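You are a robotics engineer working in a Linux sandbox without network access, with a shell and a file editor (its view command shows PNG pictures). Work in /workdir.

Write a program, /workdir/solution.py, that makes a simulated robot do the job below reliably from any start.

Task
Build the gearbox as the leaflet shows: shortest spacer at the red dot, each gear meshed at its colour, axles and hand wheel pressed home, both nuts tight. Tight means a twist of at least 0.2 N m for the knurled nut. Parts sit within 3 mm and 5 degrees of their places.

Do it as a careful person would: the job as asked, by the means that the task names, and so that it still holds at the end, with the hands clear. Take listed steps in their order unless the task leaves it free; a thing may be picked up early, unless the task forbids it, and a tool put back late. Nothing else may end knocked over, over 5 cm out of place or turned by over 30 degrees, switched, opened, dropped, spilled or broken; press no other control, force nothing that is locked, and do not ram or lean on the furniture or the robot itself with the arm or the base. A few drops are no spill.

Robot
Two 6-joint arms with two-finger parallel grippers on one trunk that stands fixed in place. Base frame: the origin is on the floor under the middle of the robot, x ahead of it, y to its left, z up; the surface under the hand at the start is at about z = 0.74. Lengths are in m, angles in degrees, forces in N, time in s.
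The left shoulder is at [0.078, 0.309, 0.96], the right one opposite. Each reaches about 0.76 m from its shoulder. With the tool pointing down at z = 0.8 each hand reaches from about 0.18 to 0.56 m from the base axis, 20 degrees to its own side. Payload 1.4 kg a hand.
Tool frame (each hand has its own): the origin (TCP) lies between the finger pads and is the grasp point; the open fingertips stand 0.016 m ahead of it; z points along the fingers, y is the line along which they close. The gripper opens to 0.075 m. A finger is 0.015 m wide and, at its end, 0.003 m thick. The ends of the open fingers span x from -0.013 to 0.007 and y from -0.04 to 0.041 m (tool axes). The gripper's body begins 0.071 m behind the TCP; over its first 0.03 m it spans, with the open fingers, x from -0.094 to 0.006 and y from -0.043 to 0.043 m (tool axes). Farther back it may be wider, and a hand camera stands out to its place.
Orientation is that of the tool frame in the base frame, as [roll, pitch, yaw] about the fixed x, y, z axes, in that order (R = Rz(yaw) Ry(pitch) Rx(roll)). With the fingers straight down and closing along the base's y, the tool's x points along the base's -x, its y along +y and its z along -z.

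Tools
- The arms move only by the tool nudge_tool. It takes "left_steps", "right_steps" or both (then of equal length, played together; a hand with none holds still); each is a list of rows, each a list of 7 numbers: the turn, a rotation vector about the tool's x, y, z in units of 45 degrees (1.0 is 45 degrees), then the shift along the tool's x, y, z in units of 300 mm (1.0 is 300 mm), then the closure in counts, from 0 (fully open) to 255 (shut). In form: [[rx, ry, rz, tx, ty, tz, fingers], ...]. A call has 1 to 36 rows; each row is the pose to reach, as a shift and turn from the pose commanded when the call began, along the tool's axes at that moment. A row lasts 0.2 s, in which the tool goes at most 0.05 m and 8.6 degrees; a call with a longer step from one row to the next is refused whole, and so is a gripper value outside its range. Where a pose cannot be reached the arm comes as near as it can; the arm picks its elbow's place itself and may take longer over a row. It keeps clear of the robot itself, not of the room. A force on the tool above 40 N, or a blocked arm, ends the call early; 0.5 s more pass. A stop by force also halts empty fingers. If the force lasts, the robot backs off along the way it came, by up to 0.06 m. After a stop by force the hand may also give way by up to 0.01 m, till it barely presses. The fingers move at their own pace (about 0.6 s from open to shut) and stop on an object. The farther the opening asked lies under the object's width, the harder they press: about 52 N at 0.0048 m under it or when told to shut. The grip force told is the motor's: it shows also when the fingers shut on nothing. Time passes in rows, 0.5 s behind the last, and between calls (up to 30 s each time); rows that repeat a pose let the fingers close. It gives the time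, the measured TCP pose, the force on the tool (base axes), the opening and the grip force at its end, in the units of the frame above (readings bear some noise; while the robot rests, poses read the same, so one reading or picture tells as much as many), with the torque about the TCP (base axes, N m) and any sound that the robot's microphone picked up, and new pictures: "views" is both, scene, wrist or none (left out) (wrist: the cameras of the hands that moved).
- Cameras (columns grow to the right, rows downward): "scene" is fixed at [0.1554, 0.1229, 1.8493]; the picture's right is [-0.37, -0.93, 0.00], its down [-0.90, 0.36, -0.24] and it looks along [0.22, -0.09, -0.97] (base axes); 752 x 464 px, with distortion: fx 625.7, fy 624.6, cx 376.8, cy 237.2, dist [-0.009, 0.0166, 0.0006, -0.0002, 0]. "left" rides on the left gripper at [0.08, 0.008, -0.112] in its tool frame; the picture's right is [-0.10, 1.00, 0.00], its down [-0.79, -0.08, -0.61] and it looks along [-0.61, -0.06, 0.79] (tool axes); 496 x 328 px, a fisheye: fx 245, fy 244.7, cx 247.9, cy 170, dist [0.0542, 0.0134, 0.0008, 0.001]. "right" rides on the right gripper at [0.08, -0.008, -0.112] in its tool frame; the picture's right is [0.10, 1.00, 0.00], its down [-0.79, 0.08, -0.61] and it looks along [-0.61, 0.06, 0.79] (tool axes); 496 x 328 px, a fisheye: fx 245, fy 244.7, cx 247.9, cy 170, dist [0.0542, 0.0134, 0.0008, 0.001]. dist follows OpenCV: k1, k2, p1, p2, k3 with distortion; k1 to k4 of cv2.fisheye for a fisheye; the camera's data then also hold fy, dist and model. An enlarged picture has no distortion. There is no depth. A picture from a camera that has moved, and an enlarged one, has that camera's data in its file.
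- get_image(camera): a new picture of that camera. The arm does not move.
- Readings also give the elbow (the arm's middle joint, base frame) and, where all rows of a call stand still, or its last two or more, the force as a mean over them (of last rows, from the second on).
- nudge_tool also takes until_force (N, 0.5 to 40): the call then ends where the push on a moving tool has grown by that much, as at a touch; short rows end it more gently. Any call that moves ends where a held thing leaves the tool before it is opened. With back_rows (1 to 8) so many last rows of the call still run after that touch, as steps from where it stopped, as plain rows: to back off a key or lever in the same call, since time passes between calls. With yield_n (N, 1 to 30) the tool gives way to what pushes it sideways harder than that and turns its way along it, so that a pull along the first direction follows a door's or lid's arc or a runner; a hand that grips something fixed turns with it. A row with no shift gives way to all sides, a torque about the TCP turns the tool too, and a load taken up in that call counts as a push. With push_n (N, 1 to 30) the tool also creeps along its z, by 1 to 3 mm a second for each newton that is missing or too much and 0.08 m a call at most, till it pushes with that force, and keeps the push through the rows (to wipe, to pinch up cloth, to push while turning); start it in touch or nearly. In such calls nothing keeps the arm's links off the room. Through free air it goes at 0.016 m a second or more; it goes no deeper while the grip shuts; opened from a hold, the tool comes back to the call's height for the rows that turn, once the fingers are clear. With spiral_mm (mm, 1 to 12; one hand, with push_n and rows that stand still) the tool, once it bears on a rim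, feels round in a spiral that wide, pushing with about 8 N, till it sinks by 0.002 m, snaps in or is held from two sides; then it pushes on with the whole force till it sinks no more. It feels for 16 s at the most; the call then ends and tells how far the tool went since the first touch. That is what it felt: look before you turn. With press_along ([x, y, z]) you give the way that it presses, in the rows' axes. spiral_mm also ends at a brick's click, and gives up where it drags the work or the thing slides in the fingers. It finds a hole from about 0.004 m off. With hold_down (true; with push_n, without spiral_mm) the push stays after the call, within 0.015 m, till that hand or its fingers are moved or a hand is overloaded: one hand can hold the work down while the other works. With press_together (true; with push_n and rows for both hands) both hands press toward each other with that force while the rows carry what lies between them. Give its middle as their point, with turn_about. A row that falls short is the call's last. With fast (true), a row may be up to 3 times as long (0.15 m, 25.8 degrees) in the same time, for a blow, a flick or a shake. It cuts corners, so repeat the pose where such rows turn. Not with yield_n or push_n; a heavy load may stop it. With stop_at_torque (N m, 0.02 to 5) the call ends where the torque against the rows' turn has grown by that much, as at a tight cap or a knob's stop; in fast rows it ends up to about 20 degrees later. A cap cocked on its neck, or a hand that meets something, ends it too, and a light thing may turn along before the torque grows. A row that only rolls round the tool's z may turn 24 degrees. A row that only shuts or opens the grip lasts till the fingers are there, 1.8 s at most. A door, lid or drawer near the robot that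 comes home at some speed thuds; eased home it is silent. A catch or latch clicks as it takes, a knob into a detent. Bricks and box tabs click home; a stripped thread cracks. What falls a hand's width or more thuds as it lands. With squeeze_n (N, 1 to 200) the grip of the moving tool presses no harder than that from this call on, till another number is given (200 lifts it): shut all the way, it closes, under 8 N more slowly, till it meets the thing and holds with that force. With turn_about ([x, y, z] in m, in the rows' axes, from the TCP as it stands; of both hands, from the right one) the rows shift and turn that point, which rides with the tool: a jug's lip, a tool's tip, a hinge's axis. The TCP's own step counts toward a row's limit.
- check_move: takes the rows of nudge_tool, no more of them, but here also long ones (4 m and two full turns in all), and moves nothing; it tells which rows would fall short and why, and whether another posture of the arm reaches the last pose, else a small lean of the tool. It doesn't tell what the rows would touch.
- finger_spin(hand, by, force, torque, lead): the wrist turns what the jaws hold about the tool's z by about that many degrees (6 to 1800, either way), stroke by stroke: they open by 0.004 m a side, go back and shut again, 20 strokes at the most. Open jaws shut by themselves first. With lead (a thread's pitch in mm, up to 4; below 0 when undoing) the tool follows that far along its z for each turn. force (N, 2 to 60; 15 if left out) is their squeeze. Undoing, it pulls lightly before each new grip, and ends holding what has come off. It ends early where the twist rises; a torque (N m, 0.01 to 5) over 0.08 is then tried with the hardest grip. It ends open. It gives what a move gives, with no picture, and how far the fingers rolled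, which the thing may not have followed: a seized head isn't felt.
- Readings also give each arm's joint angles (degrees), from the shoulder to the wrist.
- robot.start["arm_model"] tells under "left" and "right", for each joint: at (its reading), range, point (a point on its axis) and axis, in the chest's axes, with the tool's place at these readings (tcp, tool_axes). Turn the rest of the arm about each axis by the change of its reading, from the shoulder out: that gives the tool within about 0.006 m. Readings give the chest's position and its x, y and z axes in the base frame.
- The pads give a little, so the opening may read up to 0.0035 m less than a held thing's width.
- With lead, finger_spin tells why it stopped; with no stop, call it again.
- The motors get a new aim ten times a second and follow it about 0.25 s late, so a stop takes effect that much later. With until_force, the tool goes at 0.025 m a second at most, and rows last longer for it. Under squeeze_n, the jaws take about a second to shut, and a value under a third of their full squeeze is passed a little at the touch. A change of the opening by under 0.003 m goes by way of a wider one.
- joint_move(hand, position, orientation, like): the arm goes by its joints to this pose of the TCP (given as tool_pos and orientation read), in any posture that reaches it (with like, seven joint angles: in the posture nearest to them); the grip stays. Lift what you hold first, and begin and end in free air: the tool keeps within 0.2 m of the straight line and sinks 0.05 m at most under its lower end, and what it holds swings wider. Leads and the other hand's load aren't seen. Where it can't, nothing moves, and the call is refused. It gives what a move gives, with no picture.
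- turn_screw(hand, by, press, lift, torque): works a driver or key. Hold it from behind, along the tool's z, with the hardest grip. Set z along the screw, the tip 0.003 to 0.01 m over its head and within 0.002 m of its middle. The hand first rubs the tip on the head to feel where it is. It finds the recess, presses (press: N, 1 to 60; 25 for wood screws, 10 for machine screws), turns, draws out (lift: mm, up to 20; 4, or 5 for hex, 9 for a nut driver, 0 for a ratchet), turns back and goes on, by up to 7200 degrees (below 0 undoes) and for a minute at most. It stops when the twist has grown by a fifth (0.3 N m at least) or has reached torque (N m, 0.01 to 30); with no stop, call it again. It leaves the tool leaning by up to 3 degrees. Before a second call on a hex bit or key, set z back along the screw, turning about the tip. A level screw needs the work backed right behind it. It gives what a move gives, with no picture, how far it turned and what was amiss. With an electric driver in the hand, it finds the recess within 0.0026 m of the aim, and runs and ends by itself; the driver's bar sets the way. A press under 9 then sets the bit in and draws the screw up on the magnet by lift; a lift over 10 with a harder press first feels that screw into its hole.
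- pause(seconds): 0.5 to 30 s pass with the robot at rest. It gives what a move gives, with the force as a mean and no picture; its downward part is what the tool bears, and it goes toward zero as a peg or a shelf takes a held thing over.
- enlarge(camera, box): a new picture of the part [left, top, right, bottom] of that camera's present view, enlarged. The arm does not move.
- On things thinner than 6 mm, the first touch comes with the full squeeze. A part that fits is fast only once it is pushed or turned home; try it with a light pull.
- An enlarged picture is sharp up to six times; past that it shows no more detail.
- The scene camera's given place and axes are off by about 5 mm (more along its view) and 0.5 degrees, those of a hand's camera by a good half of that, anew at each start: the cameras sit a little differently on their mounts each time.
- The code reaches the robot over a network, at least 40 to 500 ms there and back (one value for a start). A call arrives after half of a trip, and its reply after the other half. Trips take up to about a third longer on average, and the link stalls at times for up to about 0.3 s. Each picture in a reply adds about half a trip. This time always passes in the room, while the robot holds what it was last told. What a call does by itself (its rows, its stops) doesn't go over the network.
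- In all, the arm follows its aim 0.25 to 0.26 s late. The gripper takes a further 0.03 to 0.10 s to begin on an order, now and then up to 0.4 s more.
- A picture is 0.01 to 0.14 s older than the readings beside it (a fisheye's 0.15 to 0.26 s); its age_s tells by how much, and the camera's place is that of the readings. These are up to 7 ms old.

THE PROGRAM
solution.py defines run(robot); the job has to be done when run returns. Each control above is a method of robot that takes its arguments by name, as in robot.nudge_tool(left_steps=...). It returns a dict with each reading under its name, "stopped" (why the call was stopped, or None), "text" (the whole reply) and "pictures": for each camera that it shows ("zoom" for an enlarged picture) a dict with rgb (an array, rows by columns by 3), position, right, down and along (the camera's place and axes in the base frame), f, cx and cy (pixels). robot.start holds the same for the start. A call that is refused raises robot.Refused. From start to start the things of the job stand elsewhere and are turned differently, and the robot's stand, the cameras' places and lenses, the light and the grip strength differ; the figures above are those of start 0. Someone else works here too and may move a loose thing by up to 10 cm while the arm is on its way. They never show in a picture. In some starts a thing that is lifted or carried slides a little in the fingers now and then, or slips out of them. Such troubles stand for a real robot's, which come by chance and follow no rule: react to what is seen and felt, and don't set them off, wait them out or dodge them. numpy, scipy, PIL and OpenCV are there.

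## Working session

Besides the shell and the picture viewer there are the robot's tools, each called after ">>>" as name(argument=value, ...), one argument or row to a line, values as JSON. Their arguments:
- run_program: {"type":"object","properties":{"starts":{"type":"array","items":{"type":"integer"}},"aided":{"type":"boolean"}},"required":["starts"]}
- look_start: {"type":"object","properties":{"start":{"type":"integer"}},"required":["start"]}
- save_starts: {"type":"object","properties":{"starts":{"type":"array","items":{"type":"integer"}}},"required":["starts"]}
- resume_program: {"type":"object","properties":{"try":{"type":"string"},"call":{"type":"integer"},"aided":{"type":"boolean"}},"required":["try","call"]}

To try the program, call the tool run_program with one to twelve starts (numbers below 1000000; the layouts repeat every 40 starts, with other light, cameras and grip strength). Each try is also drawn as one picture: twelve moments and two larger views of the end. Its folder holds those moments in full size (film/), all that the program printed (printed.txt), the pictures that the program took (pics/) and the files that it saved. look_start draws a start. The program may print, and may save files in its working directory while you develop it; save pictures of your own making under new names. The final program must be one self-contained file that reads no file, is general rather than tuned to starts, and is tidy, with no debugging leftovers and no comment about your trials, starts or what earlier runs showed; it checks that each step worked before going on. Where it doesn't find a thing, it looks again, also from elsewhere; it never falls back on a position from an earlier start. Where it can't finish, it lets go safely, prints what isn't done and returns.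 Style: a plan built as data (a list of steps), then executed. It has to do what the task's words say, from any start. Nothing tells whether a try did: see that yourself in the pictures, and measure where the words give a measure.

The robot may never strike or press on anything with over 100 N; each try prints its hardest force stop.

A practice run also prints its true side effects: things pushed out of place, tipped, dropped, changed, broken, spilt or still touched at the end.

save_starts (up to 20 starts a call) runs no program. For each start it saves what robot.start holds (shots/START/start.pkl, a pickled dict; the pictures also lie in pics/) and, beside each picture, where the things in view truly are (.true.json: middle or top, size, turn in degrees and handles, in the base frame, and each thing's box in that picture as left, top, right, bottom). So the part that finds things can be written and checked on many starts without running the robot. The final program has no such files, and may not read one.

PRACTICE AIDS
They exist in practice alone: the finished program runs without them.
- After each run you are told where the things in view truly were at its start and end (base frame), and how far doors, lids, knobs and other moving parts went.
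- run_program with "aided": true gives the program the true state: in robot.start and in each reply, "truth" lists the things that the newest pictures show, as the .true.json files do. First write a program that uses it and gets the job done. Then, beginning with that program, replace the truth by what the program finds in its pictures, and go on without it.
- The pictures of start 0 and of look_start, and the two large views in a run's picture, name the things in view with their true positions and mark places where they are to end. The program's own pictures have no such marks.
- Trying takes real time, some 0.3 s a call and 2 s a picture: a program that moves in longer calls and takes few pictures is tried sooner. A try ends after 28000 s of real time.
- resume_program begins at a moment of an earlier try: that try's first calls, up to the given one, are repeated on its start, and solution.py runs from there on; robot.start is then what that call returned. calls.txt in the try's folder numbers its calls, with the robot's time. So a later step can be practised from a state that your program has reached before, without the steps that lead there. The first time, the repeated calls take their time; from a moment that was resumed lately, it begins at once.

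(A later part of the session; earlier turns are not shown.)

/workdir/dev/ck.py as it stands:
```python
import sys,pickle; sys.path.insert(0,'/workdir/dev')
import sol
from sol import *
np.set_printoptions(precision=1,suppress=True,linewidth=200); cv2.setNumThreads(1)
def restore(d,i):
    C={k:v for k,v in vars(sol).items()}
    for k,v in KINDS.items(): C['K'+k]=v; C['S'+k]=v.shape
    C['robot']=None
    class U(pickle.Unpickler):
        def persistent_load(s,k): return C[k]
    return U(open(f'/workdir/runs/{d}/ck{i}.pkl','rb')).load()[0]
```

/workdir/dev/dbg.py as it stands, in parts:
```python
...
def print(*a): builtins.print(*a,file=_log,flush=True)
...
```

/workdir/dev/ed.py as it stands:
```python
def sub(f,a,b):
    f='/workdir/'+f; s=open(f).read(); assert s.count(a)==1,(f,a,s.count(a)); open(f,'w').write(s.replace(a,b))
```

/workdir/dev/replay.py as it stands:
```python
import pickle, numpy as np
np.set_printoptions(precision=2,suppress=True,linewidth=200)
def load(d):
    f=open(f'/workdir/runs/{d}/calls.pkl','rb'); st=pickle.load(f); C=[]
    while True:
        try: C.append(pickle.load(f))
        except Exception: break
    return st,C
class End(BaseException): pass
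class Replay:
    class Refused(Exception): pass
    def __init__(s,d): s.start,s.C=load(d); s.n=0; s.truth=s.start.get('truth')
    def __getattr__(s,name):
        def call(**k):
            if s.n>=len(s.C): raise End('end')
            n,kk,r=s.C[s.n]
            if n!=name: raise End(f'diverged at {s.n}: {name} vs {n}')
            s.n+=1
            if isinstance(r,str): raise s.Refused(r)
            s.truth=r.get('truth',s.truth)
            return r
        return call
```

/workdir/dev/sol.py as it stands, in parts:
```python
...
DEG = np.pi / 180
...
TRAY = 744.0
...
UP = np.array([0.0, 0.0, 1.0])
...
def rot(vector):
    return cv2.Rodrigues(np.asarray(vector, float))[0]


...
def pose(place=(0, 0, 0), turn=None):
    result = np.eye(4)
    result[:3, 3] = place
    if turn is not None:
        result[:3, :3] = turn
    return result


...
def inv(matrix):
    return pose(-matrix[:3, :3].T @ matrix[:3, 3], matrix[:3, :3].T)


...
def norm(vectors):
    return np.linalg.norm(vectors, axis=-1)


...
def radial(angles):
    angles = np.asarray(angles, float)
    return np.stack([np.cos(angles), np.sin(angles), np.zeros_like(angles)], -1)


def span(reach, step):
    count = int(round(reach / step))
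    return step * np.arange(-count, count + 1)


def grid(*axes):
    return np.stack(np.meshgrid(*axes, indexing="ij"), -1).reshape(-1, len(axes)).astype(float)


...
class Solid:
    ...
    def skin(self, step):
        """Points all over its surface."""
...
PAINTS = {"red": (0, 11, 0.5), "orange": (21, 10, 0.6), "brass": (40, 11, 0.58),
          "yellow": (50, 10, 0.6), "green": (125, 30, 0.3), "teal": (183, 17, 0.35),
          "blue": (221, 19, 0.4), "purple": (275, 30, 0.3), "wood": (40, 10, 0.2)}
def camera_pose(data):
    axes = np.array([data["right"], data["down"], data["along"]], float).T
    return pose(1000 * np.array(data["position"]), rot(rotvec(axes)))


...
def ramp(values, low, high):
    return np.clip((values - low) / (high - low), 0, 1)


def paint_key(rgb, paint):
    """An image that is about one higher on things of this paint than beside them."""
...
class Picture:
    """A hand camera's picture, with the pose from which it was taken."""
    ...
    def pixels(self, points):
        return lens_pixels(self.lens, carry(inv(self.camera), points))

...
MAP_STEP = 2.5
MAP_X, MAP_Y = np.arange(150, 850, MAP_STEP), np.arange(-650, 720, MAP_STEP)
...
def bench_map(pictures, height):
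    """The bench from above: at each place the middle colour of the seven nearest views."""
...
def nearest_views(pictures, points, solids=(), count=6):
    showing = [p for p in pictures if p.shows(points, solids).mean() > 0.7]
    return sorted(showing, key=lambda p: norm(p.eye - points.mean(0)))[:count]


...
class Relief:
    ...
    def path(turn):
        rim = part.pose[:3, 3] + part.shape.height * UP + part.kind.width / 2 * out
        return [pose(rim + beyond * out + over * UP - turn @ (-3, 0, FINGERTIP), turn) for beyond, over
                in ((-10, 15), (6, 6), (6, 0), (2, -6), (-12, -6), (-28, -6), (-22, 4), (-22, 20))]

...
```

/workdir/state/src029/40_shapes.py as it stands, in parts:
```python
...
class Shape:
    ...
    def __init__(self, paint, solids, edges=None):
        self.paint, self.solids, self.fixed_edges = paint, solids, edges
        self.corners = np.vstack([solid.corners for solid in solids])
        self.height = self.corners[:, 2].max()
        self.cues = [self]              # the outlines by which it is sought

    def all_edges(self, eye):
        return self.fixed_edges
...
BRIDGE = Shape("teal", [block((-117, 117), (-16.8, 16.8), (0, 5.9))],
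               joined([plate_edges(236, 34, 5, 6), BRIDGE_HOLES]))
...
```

>>> run_program(
  starts=[40,41,42,45,46,48,49,52,54,56],
  aided=true,
)

```text
start 40: the program ran to its end; ended at 880 s after 464 calls; force stops 0; side effects: none; picture: runs/030_start40/film.png
truly, at the start (base frame, m): gearbox base middle [0.424, 0.061, 0.792], turned 174.0 degrees; shortest spacer middle [0.383, 0.295, 0.75], turned 178.0 degrees; red gearbox gear middle [0.346, -0.237, 0.755], turned -90.0 degrees; short spacer middle [0.314, 0.501, 0.752], turned 44.0 degrees; blue gearbox gear middle [0.378, -0.406, 0.751], turned 102.0 degrees; long spacer middle [0.409, 0.215, 0.762], turned -141.0 degrees; green gearbox gear middle [0.346, -0.157, 0.755], turned -90.0 degrees; longest spacer middle [0.454, 0.383, 0.768], turned 7.0 degrees; orange gearbox gear middle [0.421, -0.232, 0.761], turned -90.0 degrees; gearbox pillar middle [0.621, -0.203, 0.771], turned 31.0 degrees; gearbox pillar middle [0.565, -0.027, 0.771], turned -160.0 degrees; gearbox bridge middle [0.329, 0.322, 0.759], turned -92.0 degrees; steel axle middle [0.487, 0.397, 0.788], turned -92.0 degrees; steel axle middle [0.485, 0.342, 0.788], turned -92.0 degrees; steel axle middle [0.483, 0.287, 0.788], turned -92.0 degrees; steel axle middle [0.481, 0.232, 0.788], turned -92.0 degrees
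truly, at the end (base frame, m): gearbox base middle [0.424, 0.061, 0.792], turned 174.0 degrees; red gearbox gear middle [0.375, -0.2, 0.76], turned -75.0 degrees; short spacer middle [0.314, 0.501, 0.752], turned 44.0 degrees; blue gearbox gear middle [0.468, -0.304, 0.755], turned 120.0 degrees; long spacer middle [0.41, 0.215, 0.762], turned -140.0 degrees; green gearbox gear middle [0.346, -0.157, 0.755], turned -90.0 degrees; longest spacer middle [0.363, 0.069, 0.786], turned -88.0 degrees; orange gearbox gear middle [0.363, 0.069, 0.827], turned -133.0 degrees; gearbox pillar middle [0.474, -0.023, 0.75], turned 100.0 degrees; gearbox pillar middle [0.522, -0.054, 0.75], turned 80.0 degrees; gearbox bridge middle [0.358, 0.264, 0.758], turned -113.0 degrees; steel axle middle [0.481, 0.243, 0.788], turned -96.0 degrees; steel axle middle [0.444, 0.313, 0.758], turned -149.0 degrees; steel axle middle [0.444, 0.059, 0.79], turned -112.0 degrees; knurled nut middle [0.508, 0.001, 0.753], turned -7.0 degrees; knurled nut middle [0.448, -0.055, 0.746], turned 151.0 degrees

start 41: the program ran to its end; ended at 916 s after 417 calls; force stops 0; side effects: none; picture: runs/030_start41/film.png
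truly, at the start (base frame, m): gearbox base middle [0.428, 0.036, 0.792], turned 117.0 degrees; shortest spacer middle [0.394, 0.28, 0.75], turned 90.0 degrees; red gearbox gear middle [0.298, -0.289, 0.755], turned -87.0 degrees; short spacer middle [0.463, 0.49, 0.752], turned -158.0 degrees; blue gearbox gear middle [0.371, -0.317, 0.755], turned -90.0 degrees; long spacer middle [0.339, 0.238, 0.762], turned 135.0 degrees; green gearbox gear middle [0.296, -0.157, 0.755], turned -90.0 degrees; longest spacer middle [0.344, 0.357, 0.768], turned -10.0 degrees; orange gearbox gear middle [0.371, -0.232, 0.761], turned -90.0 degrees; gearbox pillar middle [0.457, -0.453, 0.771], turned 140.0 degrees; gearbox pillar middle [0.381, -0.413, 0.771], turned -153.0 degrees; gearbox bridge middle [0.294, 0.322, 0.759], turned -89.0 degrees; steel axle middle [0.448, 0.405, 0.788], turned -89.0 degrees; steel axle middle [0.449, 0.35, 0.788], turned -89.0 degrees; steel axle middle [0.45, 0.295, 0.788], turned -89.0 degrees; steel axle middle [0.451, 0.24, 0.788], turned -89.0 degrees
truly, at the end (base frame, m): gearbox base middle [0.422, 0.031, 0.792], turned 119.0 degrees; shortest spacer middle [0.394, 0.28, 0.75], turned 90.0 degrees; red gearbox gear middle [0.319, -0.277, 0.755], turned -76.0 degrees; short spacer middle [0.463, 0.49, 0.752], turned -158.0 degrees; blue gearbox gear middle [0.37, -0.318, 0.755], turned -87.0 degrees; long spacer middle [0.383, 0.184, 0.758], turned 120.0 degrees; green gearbox gear middle [0.296, -0.157, 0.755], turned -90.0 degrees; longest spacer middle [0.393, 0.084, 0.786], turned -68.0 degrees; orange gearbox gear middle [0.393, 0.084, 0.827], turned -37.0 degrees; gearbox pillar middle [0.533, -0.237, 0.75], turned -90.0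 degrees; gearbox pillar middle [0.54, -0.164, 0.75], turned -64.0 degrees; gearbox bridge middle [0.408, 0.253, 0.756], turned -161.0 degrees; steel axle middle [0.471, 0.116, 0.744], turned -176.0 degrees; steel axle middle [0.499, 0.001, 0.761], turned -26.0 degrees; steel axle middle [0.432, 0.013, 0.79], turned -127.0 degrees; knurled nut middle [0.408, -0.076, 0.746], turned 7.0 degrees

start 42: the program ran to its end; ended at 840 s after 481 calls; force stops 0; side effects: none; picture: runs/030_start42/film.png
truly, at the start (base frame, m): gearbox base middle [0.4, 0.042, 0.792], turned 117.0 degrees; shortest spacer middle [0.429, 0.305, 0.75], turned -95.0 degrees; red gearbox gear middle [0.346, -0.237, 0.755], turned -90.0 degrees; short spacer middle [0.409, 0.452, 0.756], turned 141.0 degrees; blue gearbox gear middle [0.376, -0.403, 0.751], turned 171.0 degrees; long spacer middle [0.39, 0.277, 0.762], turned 30.0 degrees; green gearbox gear middle [0.346, -0.157, 0.755], turned -90.0 degrees; longest spacer middle [0.475, 0.356, 0.768], turned -10.0 degrees; orange gearbox gear middle [0.454, -0.298, 0.761], turned 51.0 degrees; gearbox pillar middle [0.293, -0.427, 0.771], turned 140.0 degrees; gearbox pillar middle [0.55, 0.024, 0.771], turned 122.0 degrees; gearbox bridge middle [0.347, 0.343, 0.759], turned -95.0 degrees; steel axle middle [0.508, 0.409, 0.788], turned -95.0 degrees; steel axle middle [0.503, 0.354, 0.788], turned -95.0 degrees; steel axle middle [0.498, 0.299, 0.788], turned -95.0 degrees; steel axle middle [0.493, 0.244, 0.788], turned -95.0 degrees
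truly, at the end (base frame, m): gearbox base middle [0.4, 0.042, 0.792], turned 117.0 degrees; shortest spacer middle [0.451, 0.255, 0.75], turned -106.0 degrees; red gearbox gear middle [0.367, -0.216, 0.755], turned -77.0 degrees; short spacer middle [0.409, 0.452, 0.756], turned 141.0 degrees; blue gearbox gear middle [0.469, -0.139, 0.764], turned 153.0 degrees; long spacer middle [0.39, 0.277, 0.762], turned 30.0 degrees; green gearbox gear middle [0.346, -0.157, 0.755], turned -90.0 degrees; longest spacer middle [0.373, 0.096, 0.786], turned -30.0 degrees; orange gearbox gear middle [0.373, 0.097, 0.827], turned 116.0 degrees; gearbox pillar middle [0.422, -0.327, 0.775], turned -147.0 degrees; gearbox pillar middle [0.498, 0.038, 0.75], turned -146.0 degrees; gearbox bridge middle [0.352, 0.34, 0.759], turned -97.0 degrees; steel axle middle [0.529, 0.037, 0.744], turned 27.0 degrees; steel axle middle [0.433, 0.273, 0.748], turned -78.0 degrees; steel axle middle [0.409, 0.024, 0.79], turned -125.0 degrees; knurled nut middle [0.437, -0.143, 0.75], turned -9.0 degrees

start 45: the program ran to its end; ended at 942 s after 510 calls; force stops 0; side effects: none; picture: runs/030_start45/film.png
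truly, at the start (base frame, m): gearbox base middle [0.522, 0.154, 0.792], turned -2.0 degrees; shortest spacer middle [0.52, 0.346, 0.75], turned -91.0 degrees; red gearbox gear middle [0.446, -0.187, 0.755], turned -90.0 degrees; short spacer middle [0.552, 0.431, 0.756], turned 24.0 degrees; blue gearbox gear middle [0.47, -0.278, 0.755], turned 121.0 degrees; long spacer middle [0.502, 0.293, 0.762], turned -169.0 degrees; green gearbox gear middle [0.446, -0.107, 0.755], turned -90.0 degrees; longest spacer middle [0.551, 0.365, 0.768], turned 164.0 degrees; orange gearbox gear middle [0.521, -0.182, 0.761], turned -90.0 degrees; gearbox pillar middle [0.594, -0.135, 0.775], turned -141.0 degrees; gearbox pillar middle [0.708, -0.274, 0.771], turned -142.0 degrees; gearbox bridge middle [0.435, 0.378, 0.759], turned -91.0 degrees; steel axle middle [0.592, 0.455, 0.788], turned -91.0 degrees; steel axle middle [0.591, 0.4, 0.788], turned -91.0 degrees; steel axle middle [0.59, 0.345, 0.788], turned -91.0 degrees; steel axle middle [0.589, 0.29, 0.788], turned -91.0 degrees
truly, at the end (base frame, m): gearbox base middle [0.522, 0.154, 0.792], turned -2.0 degrees; shortest spacer middle [0.52, 0.346, 0.75], turned -91.0 degrees; red gearbox gear middle [0.474, -0.14, 0.76], turned -84.0 degrees; short spacer middle [0.552, 0.43, 0.756], turned 24.0 degrees; blue gearbox gear middle [0.542, -0.127, 0.762], turned 137.0 degrees; long spacer middle [0.525, 0.241, 0.758], turned -168.0 degrees; green gearbox gear middle [0.446, -0.107, 0.755], turned -90.0 degrees; longest spacer middle [0.583, 0.152, 0.786], turned 156.0 degrees; orange gearbox gear middle [0.584, 0.152, 0.827], turned -106.0 degrees; gearbox pillar middle [0.463, 0.054, 0.75], turned 168.0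 degrees; gearbox pillar middle [0.486, 0.012, 0.771], turned -102.0 degrees; gearbox bridge middle [0.435, 0.379, 0.759], turned -91.0 degrees; steel axle middle [0.54, 0.261, 0.788], turned -114.0 degrees; steel axle middle [0.592, 0.331, 0.788], turned -97.0 degrees; steel axle middle [0.502, 0.155, 0.79], turned -121.0 degrees; knurled nut middle [0.558, -0.091, 0.75], turned -95.0 degrees

start 46: the program ran to its end; ended at 834 s after 444 calls; force stops 0; side effects: none; picture: runs/030_start46/film.png
truly, at the start (base frame, m): gearbox base middle [0.467, 0.167, 0.792], turned 89.0 degrees; shortest spacer middle [0.479, 0.399, 0.75], turned -66.0 degrees; red gearbox gear middle [0.447, -0.149, 0.755], turned -87.0 degrees; short spacer middle [0.569, 0.552, 0.756], turned 146.0 degrees; blue gearbox gear middle [0.526, -0.226, 0.755], turned -87.0 degrees; long spacer middle [0.479, 0.354, 0.762], turned 116.0 degrees; green gearbox gear middle [0.443, -0.069, 0.755], turned -87.0 degrees; longest spacer middle [0.522, 0.466, 0.768], turned -93.0 degrees; orange gearbox gear middle [0.522, -0.141, 0.761], turned -87.0 degrees; gearbox pillar middle [0.601, -0.095, 0.775], turned 131.0 degrees; gearbox pillar middle [0.522, -0.349, 0.771], turned 62.0 degrees; gearbox bridge middle [0.436, 0.444, 0.759], turned -93.0 degrees; steel axle middle [0.595, 0.517, 0.788], turned -93.0 degrees; steel axle middle [0.592, 0.462, 0.788], turned -93.0 degrees; steel axle middle [0.59, 0.407, 0.788], turned -93.0 degrees; steel axle middle [0.587, 0.353, 0.788], turned -93.0 degrees
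truly, at the end (base frame, m): gearbox base middle [0.466, 0.167, 0.792], turned 89.0 degrees; shortest spacer middle [0.479, 0.399, 0.75], turned -66.0 degrees; red gearbox gear middle [0.451, -0.147, 0.755], turned -87.0 degrees; short spacer middle [0.569, 0.551, 0.756], turned 146.0 degrees; blue gearbox gear middle [0.531, 0.063, 0.762], turned -67.0 degrees; long spacer middle [0.506, 0.394, 0.75], turned -80.0 degrees; green gearbox gear middle [0.443, -0.069, 0.755], turned -87.0 degrees; longest spacer middle [0.467, 0.227, 0.786], turned 158.0 degrees; orange gearbox gear middle [0.467, 0.227, 0.827], turned -60.0 degrees; gearbox pillar middle [0.607, 0.102, 0.75], turned 17.0 degrees; gearbox pillar middle [0.473, -0.381, 0.75], turned 135.0 degrees; gearbox bridge middle [0.474, 0.356, 0.755], turned -167.0 degrees; steel axle middle [0.626, 0.215, 0.744], turned -53.0 degrees; steel axle middle [0.466, 0.147, 0.79], turned -132.0 degrees; steel axle middle [0.593, 0.146, 0.744], turned 68.0 degrees; knurled nut middle [0.58, -0.043, 0.75], turned -2.0 degrees

start 48: the program ran to its end; ended at 781 s after 467 calls; force stops 0; side effects: none; picture: runs/030_start48/film.png
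truly, at the start (base frame, m): gearbox base middle [0.394, 0.088, 0.792], turned 157.0 degrees; shortest spacer middle [0.409, 0.286, 0.75], turned -103.0 degrees; red gearbox gear middle [0.346, -0.237, 0.755], turned -90.0 degrees; short spacer middle [0.344, 0.519, 0.752], turned 98.0 degrees; blue gearbox gear middle [0.421, -0.317, 0.755], turned -90.0 degrees; long spacer middle [0.375, 0.235, 0.762], turned 37.0 degrees; green gearbox gear middle [0.328, -0.053, 0.751], turned -154.0 degrees; longest spacer middle [0.368, 0.378, 0.768], turned -29.0 degrees; orange gearbox gear middle [0.421, -0.232, 0.761], turned -90.0 degrees; gearbox pillar middle [0.396, -0.421, 0.771], turned -133.0 degrees; gearbox pillar middle [0.599, -0.335, 0.771], turned -136.0 degrees; gearbox bridge middle [0.319, 0.328, 0.759], turned -89.0 degrees; steel axle middle [0.473, 0.411, 0.788], turned -89.0 degrees; steel axle middle [0.474, 0.356, 0.788], turned -89.0 degrees; steel axle middle [0.475, 0.301, 0.788], turned -89.0 degrees; steel axle middle [0.476, 0.246, 0.788], turned -89.0 degrees
truly, at the end (base frame, m): gearbox base middle [0.392, 0.086, 0.792], turned 156.0 degrees; shortest spacer middle [0.482, 0.119, 0.746], turned 129.0 degrees; red gearbox gear middle [0.495, -0.013, 0.755], turned 90.0 degrees; short spacer middle [0.344, 0.519, 0.752], turned 98.0 degrees; blue gearbox gear middle [0.467, -0.223, 0.755], turned -74.0 degrees; long spacer middle [0.4, 0.224, 0.755], turned -151.0 degrees; green gearbox gear middle [0.328, -0.053, 0.751], turned -154.0 degrees; longest spacer middle [0.337, 0.111, 0.786], turned -87.0 degrees; orange gearbox gear middle [0.338, 0.112, 0.827], turned -31.0 degrees; gearbox pillar middle [0.529, -0.147, 0.775], turned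 -94.0 degrees; gearbox pillar middle [0.657, -0.343, 0.75], turned -103.0 degrees; gearbox bridge middle [0.367, 0.264, 0.756], turned -147.0 degrees; steel axle middle [0.466, 0.139, 0.755], turned -4.0 degrees; steel axle middle [0.427, 0.35, 0.758], turned -86.0 degrees; steel axle middle [0.411, 0.078, 0.79], turned -110.0 degrees; knurled nut middle [0.446, -0.157, 0.75], turned 81.0 degrees

start 49: the program ran to its end; ended at 997 s after 474 calls; force stops 0; side effects: none; picture: runs/030_start49/film.png
truly, at the start (base frame, m): gearbox base middle [0.504, 0.106, 0.792], turned -87.0 degrees; shortest spacer middle [0.5, 0.356, 0.75], turned -116.0 degrees; red gearbox gear middle [0.405, -0.19, 0.755], turned -94.0 degrees; short spacer middle [0.541, 0.547, 0.752], turned -67.0 degrees; blue gearbox gear middle [0.475, -0.275, 0.755], turned -94.0 degrees; long spacer middle [0.437, 0.308, 0.762], turned 180.0 degrees; green gearbox gear middle [0.374, 0.042, 0.751], turned 24.0 degrees; longest spacer middle [0.486, 0.408, 0.768], turned -90.0 degrees; orange gearbox gear middle [0.508, -0.191, 0.761], turned -146.0 degrees; gearbox pillar middle [0.582, 0.15, 0.771], turned 11.0 degrees; gearbox pillar middle [0.584, -0.169, 0.775], turned -78.0 degrees; gearbox bridge middle [0.401, 0.383, 0.759], turned -90.0 degrees; steel axle middle [0.556, 0.463, 0.788], turned -90.0 degrees; steel axle middle [0.556, 0.408, 0.788], turned -90.0 degrees; steel axle middle [0.556, 0.353, 0.788], turned -90.0 degrees; steel axle middle [0.556, 0.298, 0.788], turned -90.0 degrees
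truly, at the end (base frame, m): gearbox base middle [0.504, 0.106, 0.792], turned -87.0 degrees; shortest spacer middle [0.5, 0.356, 0.75], turned -116.0 degrees; red gearbox gear middle [0.404, -0.188, 0.755], turned -94.0 degrees; short spacer middle [0.563, 0.481, 0.756], turned -74.0 degrees; blue gearbox gear middle [0.588, -0.025, 0.751], turned -115.0 degrees; long spacer middle [0.437, 0.308, 0.762], turned 180.0 degrees; green gearbox gear middle [0.374, 0.042, 0.751], turned 24.0 degrees; longest spacer middle [0.507, 0.046, 0.786], turned -155.0 degrees; orange gearbox gear middle [0.508, 0.046, 0.827], turned -114.0 degrees; gearbox pillar middle [0.576, 0.09, 0.75], turned 58.0 degrees; gearbox pillar middle [0.587, -0.168, 0.775], turned -77.0 degrees; gearbox bridge middle [0.441, 0.134, 0.743], turned -87.0 degrees; steel axle middle [0.573, 0.297, 0.752], turned -169.0 degrees; steel axle middle [0.503, 0.127, 0.79], turned -120.0 degrees; steel axle middle [0.585, 0.189, 0.744], turned -147.0 degrees; knurled nut middle [0.657, 0.009, 0.753], turned 3.0 degrees

start 52: the program ran to its end; ended at 812 s after 480 calls; force stops 0; side effects: none; picture: runs/030_start52/film.png
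truly, at the start (base frame, m): gearbox base middle [0.379, -0.03, 0.792], turned 40.0 degrees; shortest spacer middle [0.406, 0.252, 0.75], turned -93.0 degrees; red gearbox gear middle [0.346, -0.287, 0.755], turned -90.0 degrees; short spacer middle [0.437, 0.382, 0.756], turned -32.0 degrees; blue gearbox gear middle [0.525, -0.488, 0.751], turned 127.0 degrees; long spacer middle [0.403, 0.198, 0.762], turned -93.0 degrees; green gearbox gear middle [0.266, -0.22, 0.751], turned 162.0 degrees; longest spacer middle [0.421, 0.31, 0.768], turned 21.0 degrees; orange gearbox gear middle [0.452, -0.335, 0.761], turned -90.0 degrees; gearbox pillar middle [0.36, -0.369, 0.775], turned 171.0 degrees; gearbox pillar middle [0.49, -0.265, 0.775], turned -76.0 degrees; gearbox bridge middle [0.323, 0.287, 0.759], turned -93.0 degrees; steel axle middle [0.482, 0.359, 0.788], turned -93.0 degrees; steel axle middle [0.479, 0.304, 0.788], turned -93.0 degrees; steel axle middle [0.476, 0.249, 0.788], turned -93.0 degrees; steel axle middle [0.473, 0.194, 0.788], turned -93.0 degrees
truly, at the end (base frame, m): gearbox base middle [0.379, -0.03, 0.792], turned 40.0 degrees; shortest spacer middle [0.37, -0.009, 0.768], turned -165.0 degrees; red gearbox gear middle [0.356, -0.076, 0.773], turned -70.0 degrees; short spacer middle [0.437, 0.382, 0.756], turned -32.0 degrees; blue gearbox gear middle [0.533, -0.459, 0.751], turned 127.0 degrees; long spacer middle [0.403, 0.197, 0.762], turned -93.0 degrees; green gearbox gear middle [0.266, -0.22, 0.751], turned 162.0 degrees; longest spacer middle [0.426, 0.009, 0.786], turned -20.0 degrees; orange gearbox gear middle [0.426, 0.01, 0.827], turned -165.0 degrees; gearbox pillar middle [0.312, -0.201, 0.754], turned 0.0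 degrees; gearbox pillar middle [0.458, -0.102, 0.75], turned -79.0 degrees; gearbox bridge middle [0.313, 0.215, 0.757], turned -47.0 degrees; steel axle middle [0.485, 0.143, 0.754], turned 177.0 degrees; steel axle middle [0.492, 0.194, 0.752], turned 162.0 degrees; steel axle middle [0.364, -0.043, 0.79], turned -129.0 degrees; knurled nut middle [0.429, -0.141, 0.746], turned 118.0 degrees

start 54: the program ran to its end; ended at 856 s after 453 calls; force stops 0; side effects: none; picture: runs/030_start54/film.png
truly, at the start (base frame, m): gearbox base middle [0.536, 0.056, 0.792], turned -15.0 degrees; shortest spacer middle [0.494, 0.341, 0.75], turned -30.0 degrees; red gearbox gear middle [0.464, -0.258, 0.755], turned -91.0 degrees; short spacer middle [0.508, 0.442, 0.756], turned 14.0 degrees; blue gearbox gear middle [0.537, -0.34, 0.755], turned -91.0 degrees; long spacer middle [0.567, 0.29, 0.762], turned -19.0 degrees; green gearbox gear middle [0.393, -0.078, 0.751], turned -96.0 degrees; longest spacer middle [0.571, 0.412, 0.768], turned -39.0 degrees; orange gearbox gear middle [0.539, -0.255, 0.761], turned -91.0 degrees; gearbox pillar middle [0.379, -0.353, 0.771], turned -28.0 degrees; gearbox pillar middle [0.449, -0.169, 0.775], turned -153.0 degrees; gearbox bridge middle [0.45, 0.346, 0.759], turned -88.0 degrees; steel axle middle [0.602, 0.431, 0.788], turned -88.0 degrees; steel axle middle [0.604, 0.376, 0.788], turned -88.0 degrees; steel axle middle [0.605, 0.321, 0.788], turned -88.0 degrees; steel axle middle [0.607, 0.266, 0.788], turned -88.0 degrees
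truly, at the end (base frame, m): gearbox base middle [0.536, 0.056, 0.792], turned -15.0 degrees; shortest spacer middle [0.494, 0.341, 0.75], turned -30.0 degrees; red gearbox gear middle [0.488, -0.089, 0.764], turned -64.0 degrees; short spacer middle [0.508, 0.442, 0.756], turned 14.0 degrees; blue gearbox gear middle [0.572, -0.106, 0.759], turned -57.0 degrees; long spacer middle [0.568, 0.29, 0.762], turned -19.0 degrees; green gearbox gear middle [0.393, -0.078, 0.751], turned -96.0 degrees; longest spacer middle [0.595, 0.042, 0.786], turned -78.0 degrees; orange gearbox gear middle [0.595, 0.042, 0.827], turned -97.0 degrees; gearbox pillar middle [0.543, -0.278, 0.775], turned -12.0 degrees; gearbox pillar middle [0.433, -0.018, 0.75], turned -51.0 degrees; gearbox bridge middle [0.497, 0.227, 0.755], turned -48.0 degrees; steel axle middle [0.6, 0.284, 0.748], turned -33.0 degrees; steel axle middle [0.517, 0.062, 0.79], turned -118.0 degrees; steel axle middle [0.506, 0.081, 0.766], turned -14.0 degrees; knurled nut middle [0.49, -0.084, 0.746], turned -79.0 degrees

start 56: the program ran to its end; ended at 802 s after 452 calls; force stops 0; side effects: none; picture: runs/030_start56/film.png
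truly, at the start (base frame, m): gearbox base middle [0.446, -0.005, 0.792], turned -18.0 degrees; shortest spacer middle [0.437, 0.234, 0.75], turned 91.0 degrees; red gearbox gear middle [0.396, -0.287, 0.755], turned -90.0 degrees; short spacer middle [0.401, 0.455, 0.752], turned -107.0 degrees; blue gearbox gear middle [0.432, -0.37, 0.755], turned -120.0 degrees; long spacer middle [0.461, 0.178, 0.762], turned 146.0 degrees; green gearbox gear middle [0.396, -0.207, 0.755], turned -90.0 degrees; longest spacer middle [0.471, 0.269, 0.768], turned -91.0 degrees; orange gearbox gear middle [0.471, -0.282, 0.761], turned -90.0 degrees; gearbox pillar middle [0.471, -0.475, 0.771], turned -134.0 degrees; gearbox pillar middle [0.529, -0.354, 0.775], turned -75.0 degrees; gearbox bridge middle [0.385, 0.246, 0.759], turned -91.0 degrees; steel axle middle [0.542, 0.322, 0.788], turned -91.0 degrees; steel axle middle [0.541, 0.267, 0.788], turned -91.0 degrees; steel axle middle [0.54, 0.212, 0.788], turned -91.0 degrees; steel axle middle [0.538, 0.157, 0.788], turned -91.0 degrees
truly, at the end (base frame, m): gearbox base middle [0.447, -0.004, 0.792], turned -18.0 degrees; shortest spacer middle [0.437, 0.163, 0.75], turned 88.0 degrees; red gearbox gear middle [0.407, -0.266, 0.755], turned -93.0 degrees; short spacer middle [0.401, 0.455, 0.752], turned -107.0 degrees; blue gearbox gear middle [0.452, -0.22, 0.755], turned -34.0 degrees; long spacer middle [0.461, 0.178, 0.762], turned 146.0 degrees; green gearbox gear middle [0.396, -0.207, 0.755], turned -90.0 degrees; longest spacer middle [0.504, -0.024, 0.786], turned -134.0 degrees; orange gearbox gear middle [0.505, -0.024, 0.827], turned -78.0 degrees; gearbox pillar middle [0.477, -0.13, 0.75],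 turned 0.0 degrees; gearbox pillar middle [0.51, -0.292, 0.754], turned -110.0 degrees; gearbox bridge middle [0.436, 0.076, 0.75], turned -22.0 degrees; steel axle middle [0.427, 0.002, 0.79], turned -132.0 degrees; steel axle middle [0.421, 0.096, 0.744], turned -63.0 degrees; steel axle middle [0.538, 0.157, 0.788], turned -88.0 degrees; knurled nut middle [0.371, 0.022, 0.768], turned -32.0 degrees
```

```bash
cd /workdir; for d in runs/030_*; do echo -n "${d: -2}: "; grep -h "TAP\|TWIST\|pick hand\|pick nut" $d/log.txt | sed -n '/pick hand/,$p' | awk '/pick/{printf "\n   %s L%s: ",$3,$(NF-7)} /TAP/{printf "%s(%s)",($2=="True"?"T":"f"),$NF} /TWIST/{for(i=1;i<=NF;i++){if($i=="r")r=$(i+1); if($i=="h")h=$(i+1); if($i=="True")o="W!"; if($i=="False")o="w"}; printf "%s[r%s %s] ",o,r,h}' | grep "(" ; done; grep -h "^T \|Trace\|Error\|noroom" runs/030_*/log.txt | sort | uniq -c
```

```text
40:    hand L0: f(-1.1)w[r2 -2.3] f(-1.1)w[r1.6 -1.7] f(-0.9)w[r1.3 -1.4] f(-1.2)W![r1.3 -7.4] 
   nut L35: f(0.1)w[r1.6 -0.5] T(-4.9)f(-0.1)w[r1 -0.1] T(-4.0)
41:    hand L20: f(0.2)w[r2 -0.2] T(-3.8)
   nut L0: T(-3.0)f(-0.6)W![r1.3 -7.8] 
42:    hand L20: f(-0.4)w[r2 -0.7] f(-0.6)w[r1.6 -0.9] f(-0.0)w[r1.3 0.1] f(0.0)W![r1.3 -8.2] 
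   nut L0: f(-0.7)w[r1.6 -0.7] f(-0.6)w[r1.3 -1.3] T(-6.7)f(-1.4)w[r1 -1.1] 
45:    hand L30: f(0.6)w[r2 0.3] f(-0.4)w[r1.6 -0.2] f(-1.4)W![r1.3 -8.5] 
   nut L35: f(-0.1)W![r1.6 -3.6] f(-0.3)W![r1.3 -2.7] f(-0.7)W![r1 -3.5] f(-0.2)w[r1 0.1] 
46:    hand L50: f(-0.4)W![r2 -7.0] 
   nut L30: T(-3.5)T(-4.0)T(-4.0)T(-4.9)
48:    hand L15: f(-0.7)w[r2 -0.6] f(-0.8)w[r1.6 -1.4] f(-1.5)W![r1.3 -7.7] 
   nut L30: T(-6.7)f(-0.8)w[r1.3 -1.3] f(-0.5)w[r1 -0.3] T(-3.6)
49:    hand L25: f(0.2)w[r2 -0.8] f(-0.5)w[r1.6 -0.9] f(-0.2)w[r1.3 -0.5] f(-0.9)W![r1.3 -7.5] 
   nut L35: T(-3.1)T(-3.6)T(-4.0)T(-5.4)
52:    hand L0: f(-0.2)w[r2 -0.5] f(0.2)w[r1.6 0.5] f(0.2)w[r1.3 -0.2] f(0.3)w[r1.3 0.4] f(-0.5)W![r1 -7.2] 
   nut L0: f(0.9)w[r1.6 0.6] T(-3.9)T(-3.4)T(-3.7)
54:    hand L45: f(0.1)w[r2 -1.3] f(0.8)w[r1.6 -0.1] f(0.5)w[r1.3 -0.5] f(0.1)W![r1.3 -6.3] 
   nut L25: T(-3.6)f(0.2)w[r1.3 -0.4] T(-4.0)T(-3.5)
56:    hand L25: f(-0.7)w[r2 -0.6] f(-1.0)W![r1.6 -6.9] 
   nut L0: T(-8.3)T(-4.1)T(-4.0)T(-3.4)
      1 T the base plate is not where it was
```

```bash
cd /workdir && export OMP_NUM_THREADS=1; cat > dev/drops.py <<'E'
import sys,re,glob; sys.path.insert(0,'/workdir/dev')
from replay import load
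import numpy as np,pickle
NM={'12 mm spacer':'shortest spacer','24 mm spacer':'short spacer','36 mm spacer':'long spacer','48 mm spacer':'longest spacer'}
out={}
for d in sorted(glob.glob('/workdir/runs/030_*')):
    d=d.split('/')[-1]; st,C=load(d); L=open(f'/workdir/runs/{d}/log.txt').read().split('\n'); pend=[]
    for l in L:
        m=re.search(r'pick (.*?) \[(.*?)\]',l)
        if m: name=m[1]; frm=np.array(m[2].split(),float)
        if 'SLIP' in l: pend.append((name,np.array(l.split('[')[1][:-1].split(),float),frm))
        if l.startswith('SURVEY'):
            n=int(l.split()[1]); T={}
            for _,_,r in C[n:n+30]:
                if r.get('pictures'):
                    for t in r['truth']: T[(t['name'],round(t['centre'][0],2),round(t['centre'][1],2))]=t
            pics=[(k['camera'],r['pictures'][k['camera']],C[n+i-1][2][k['camera']+'_grip_width']) for i,(c,k,r) in enumerate(C[n:n+30]) if c=='get_image']
            cases=[]
            for name,at,frm in pend:
                nm=NM.get(name,name.replace(' gear',' gearbox gear')); c=[t for t in T.values() if nm in t['name'] and not(name=='axle' and abs(t['foot_top_z'][0]-.746)<.001 and t['tilt']<3)]
                t=min(c,key=lambda t:np.linalg.norm(1000*np.array(t['centre'][:2])-at[:2])) if c else None
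                cases.append((name,at,t))
                out.setdefault(name.split()[-1],[]).append(f"{d[-2:]}{'/'+name[:2] if 'spac' in name else ''}:"+(f"d{np.linalg.norm(1000*np.array(t['centre'][:2])-at[:2]):.0f},z{1000*t['centre'][2]:.0f},t{t['tilt']}" if t else '?'))
            pickle.dump((n,pics,cases,list(T.values())),open(f'/workdir/state/drop_{d}_{n}.pkl','wb')); pend=[]
for k,v in out.items(): print(k,' '.join(v))
print(t)
E
python3 dev/drops.py
```

```text
gear 40:d53,z760,t9 40:d31,z755,t0 41:d29,z755,t0 41:d13,z755,t0 42:d19,z755,t0 42:d81,z764,t18 45:d66,z760,t11 45:d46,z762,t14 46:d33,z755,t0 46:d43,z762,t24 48:d58,z751,t180 48:d34,z755,t0 49:d5,z755,t0 49:d134,z751,t180 52:d12,z773,t0 52:d42,z751,t0 54:d32,z764,t0 54:d40,z759,t17 56:d52,z755,t0 56:d21,z755,t0
pillar 40:d46,z750,t90 40:d18,z750,t90 41:d46,z750,t90 41:d61,z750,t90 42:d25,z775,t0 42:d35,z750,t90 45:d108,z750,t90 45:d65,z750,t90 46:d138,z750,t90 46:d25,z750,t90 48:d41,z775,t0 48:d82,z750,t90 49:d113,z750,t90 49:d64,z775,t0 52:d84,z754,t90 52:d56,z750,t90 54:d57,z750,t90 54:d53,z775,t0 56:d15,z750,t90 56:d69,z754,t90
nut 40:? 40:? 41:? 42:? 42:? 45:? 46:? 46:? 48:d95,z750,t180 48:d126,z750,t180 49:? 49:? 52:? 52:? 56:? 56:?
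axle 40:d103,z758,t104 40:d72,z788,t0 41:d36,z761,t67 41:d26,z744,t90 42:d70,z744,t90 42:d54,z748,t90 45:d35,z788,t0 45:d37,z788,t0 46:d135,z744,t90 46:d118,z744,t90 48:d86,z758,t104 48:d64,z755,t75 49:d31,z752,t84 49:d47,z744,t90 52:d26,z754,t103 52:d22,z754,t103 54:d34,z766,t90 54:d25,z748,t90 56:d26,z788,t0 56:d96,z744,t90
spacer 40/36:d20,z762,t0 41/36:d58,z758,t0 42/12:d60,z750,t0 45/36:d40,z758,t0 46/36:d138,z750,t90 48/12:d42,z768,t0 49/24:d35,z756,t0 52/12:d48,z768,t0 54/36:d67,z762,t0 56/12:d40,z750,t0
bridge 40:d35,z758,t2 41:d41,z756,t0 42:d36,z759,t0 45:d7,z759,t0 46:d30,z755,t14 48:d36,z756,t0 49:d34,z743,t0 52:d30,z757,t7 54:d33,z755,t3 56:d47,z750,t5
None
```

```bash
cd /workdir && export OMP_NUM_THREADS=1
cat > dev/dc.py <<'E'
from ck import *
import glob,viz
def drop_cases(pat='*'):
    for f in sorted(glob.glob(f'/workdir/state/drop_030_start{pat}.pkl')):
        n,pics,cases,T=pickle.load(open(f,'rb')); d=f.split('drop_')[1].rsplit('_',1)[0]; job=restore(d,f's{n}'); P=[]
        for hn,data,w in pics:
            h=next(h for h in job.hands if h.name==hn); h.read=camera_pose(data)@inv(h.read_mount); h.width=1000*w; P.append(Picture(data,h))
        yield d[-2:]+'_%d'%n,job,P,cases,T
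E
cat > /tmp/t.py <<'E'
import sys; sys.path.insert(0,'/workdir/dev')
from dc import *
ims=[]
for name,job,P,cases,T in drop_cases():
    for nm,at,t in cases:
        if nm=='axle' and t and t['tilt']>10:
            c=1000*np.array(t['centre']); V=nearest_views(P,c[None],(),2)
            for p in V: ims.append(cv2.resize(cv2.getRectSubPix(p.lens['rgb'],(90,90),tuple(map(float,p.pixels(c)))),(180,180),interpolation=cv2.INTER_CUBIC))
viz.grid(ims,8)
E
python3 /tmp/t.py
```

```text
(no output)
```

View /tmp/a.png

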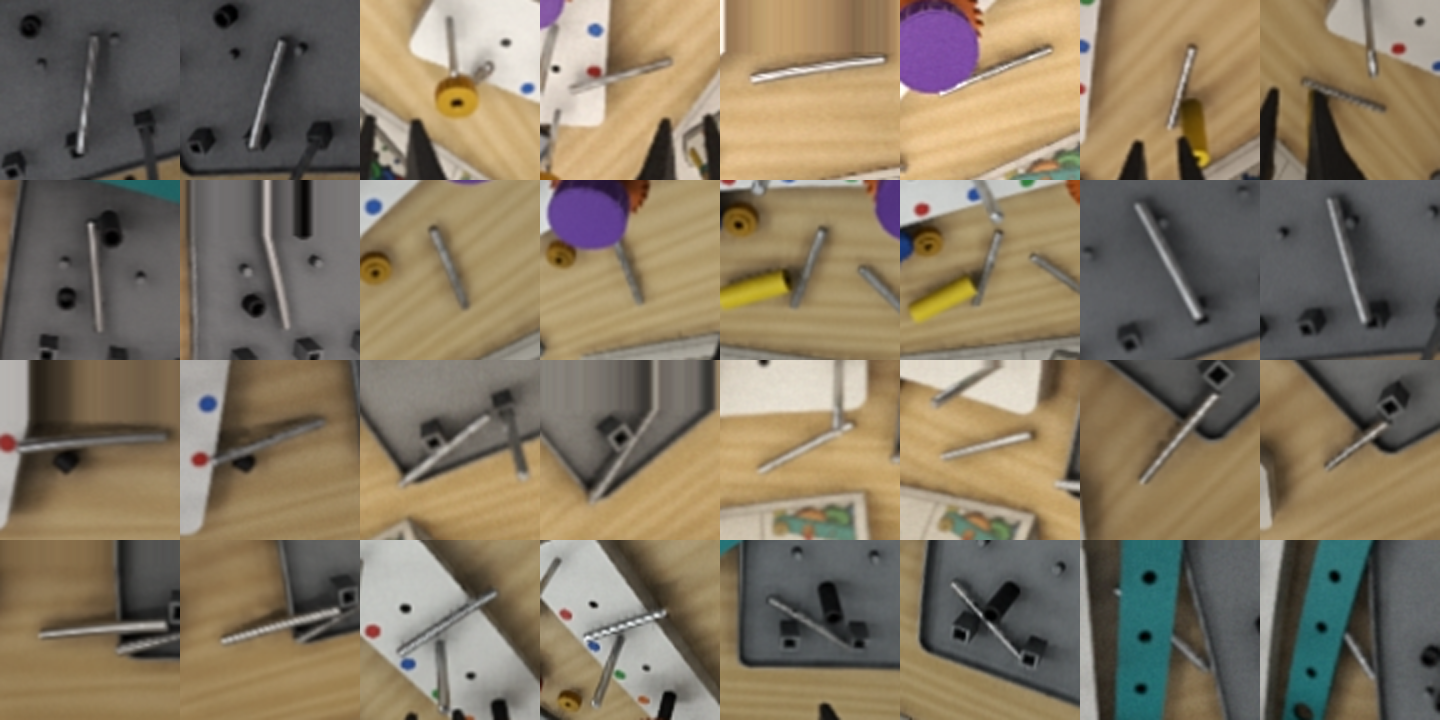

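```bash
cd /workdir && export OMP_NUM_THREADS=1; cat > src/72_stray.py <<'E'
# ---------------------------------------------------------------- finding a fallen part

LAYER_STEP = 6.0
LAYERS = TRAY + LAYER_STEP * np.arange(18)


def stray_key(colours, paint):
    """How much each place of a map looks like a thing of this paint, up to 1."""
    if paint in PAINTS:
        return paint_key(colours, paint)
    change = np.log((colours + 10) / (cv2.medianBlur(colours.clip(0, 255).astype(np.uint8), 15) + 10.0))
    if paint == "black":
        return ramp(change.mean(2), -0.2, -0.8)
    return ramp(norm(change), 0.1, 0.5) * ramp(np.ptp(colours, axis=2) / (colours.max(2) + 10), 0.45, 0.3)


def stances(shape):
    """Turns in which a fallen part may have come to rest."""
    step = min(7 / norm(shape.corners - shape.middle).max(), 15 * DEG)
    if shape is BRIDGE:
        return [rot(yaw * UP) @ rot((0, pitch, 0)) for yaw in span(np.pi, step) for pitch in span(0.12, 0.06)]
    tilts = np.array([60, 70, 80, 90] if shape.is_long else [10, 20, 30, 45, 90, 160, 179.9]) * DEG
    return [np.eye(3)] + [rot(tilt * radial(toward)) for tilt in tilts
                          for toward in np.arange(0, 2 * np.pi, step / np.sin(tilt))]


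def stray_guesses(maps, shape, relief, count=40):
    """Poses in which the shape covers most of what shows of its paint in the maps of all layers."""
    volume = np.dstack([stray_key(colours, shape.paint) for colours in maps]).astype(np.float32)
    taken = relief.heights[..., 2][tuple(relief.cells(grid(MAP_X, MAP_Y)).T)]
    volume *= LAYERS >= taken.reshape(*volume.shape[:2], 1)
    cells = np.array(np.unravel_index(np.argsort(-cv2.blur(volume, (3, 3)), None)[:6000], volume.shape)).T
    cell = np.array([MAP_STEP, MAP_STEP, LAYER_STEP])
    core = np.vstack([solid.skin(3) for solid in shape.solids]) - shape.middle
    core = core[np.random.default_rng(0).permutation(len(core))[:80]] * (0.9 if shape is BRIDGE else (0.7, 0.7, 0.9))
    found = []
    for turn in stances(shape):
        inside = cells[:, None] + np.round(core @ turn.T / cell).astype(int)
        cover = (volume[tuple(np.clip(inside, 0, np.array(volume.shape) - 1).T)] * (inside[..., 2].T >= -1)).mean(0)
        middle = cells[cover.argmax()] * cell + (MAP_X[0], MAP_Y[0], LAYERS[0])
        found.append((cover.max(), pose(middle - turn @ shape.middle, turn)))
    return sorted(found, key=lambda each: -each[0])[:count]


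E
python3 - <<'E'
import sys; sys.path.insert(0,'/workdir/dev')
from ed import sub
sub('src/40_shapes.py','''        self.height = self.corners[:, 2].max()
''','''        self.height = self.corners[:, 2].max()
        self.middle = self.height / 2 * UP
        self.is_long = self.height > 0.8 * np.ptp(self.corners[:, 0])
''')
E
python3 dev/build.py; cat > /tmp/mk.py <<'E'
import sys,time; sys.path.insert(0,'/workdir/dev')
from dc import *
for name,job,P,cases,T in drop_cases(sys.argv[1]):
    t=time.time(); np.save(f'/workdir/state/maps_{name}.npy',np.array([bench_map(P,h) for h in LAYERS],np.float16)); print(name,'%.0f'%(time.time()-t),end=' ')
E
python3 /tmp/mk.py '4[0-6]*' & python3 /tmp/mk.py '4[89]*' ; python3 /tmp/mk.py '5*'; wait
```

```text
48_355 8 48_436 7 49_362 7 49_443 8 52_368 7 52_449 7 54_345 7 54_422 7 56_338 7 56_421 7 40_354 7 40_433 8 41_312 8 41_386 8 42_363 8 42_450 8 45_383 8 45_479 7 46_326 7 46_413 7 
```

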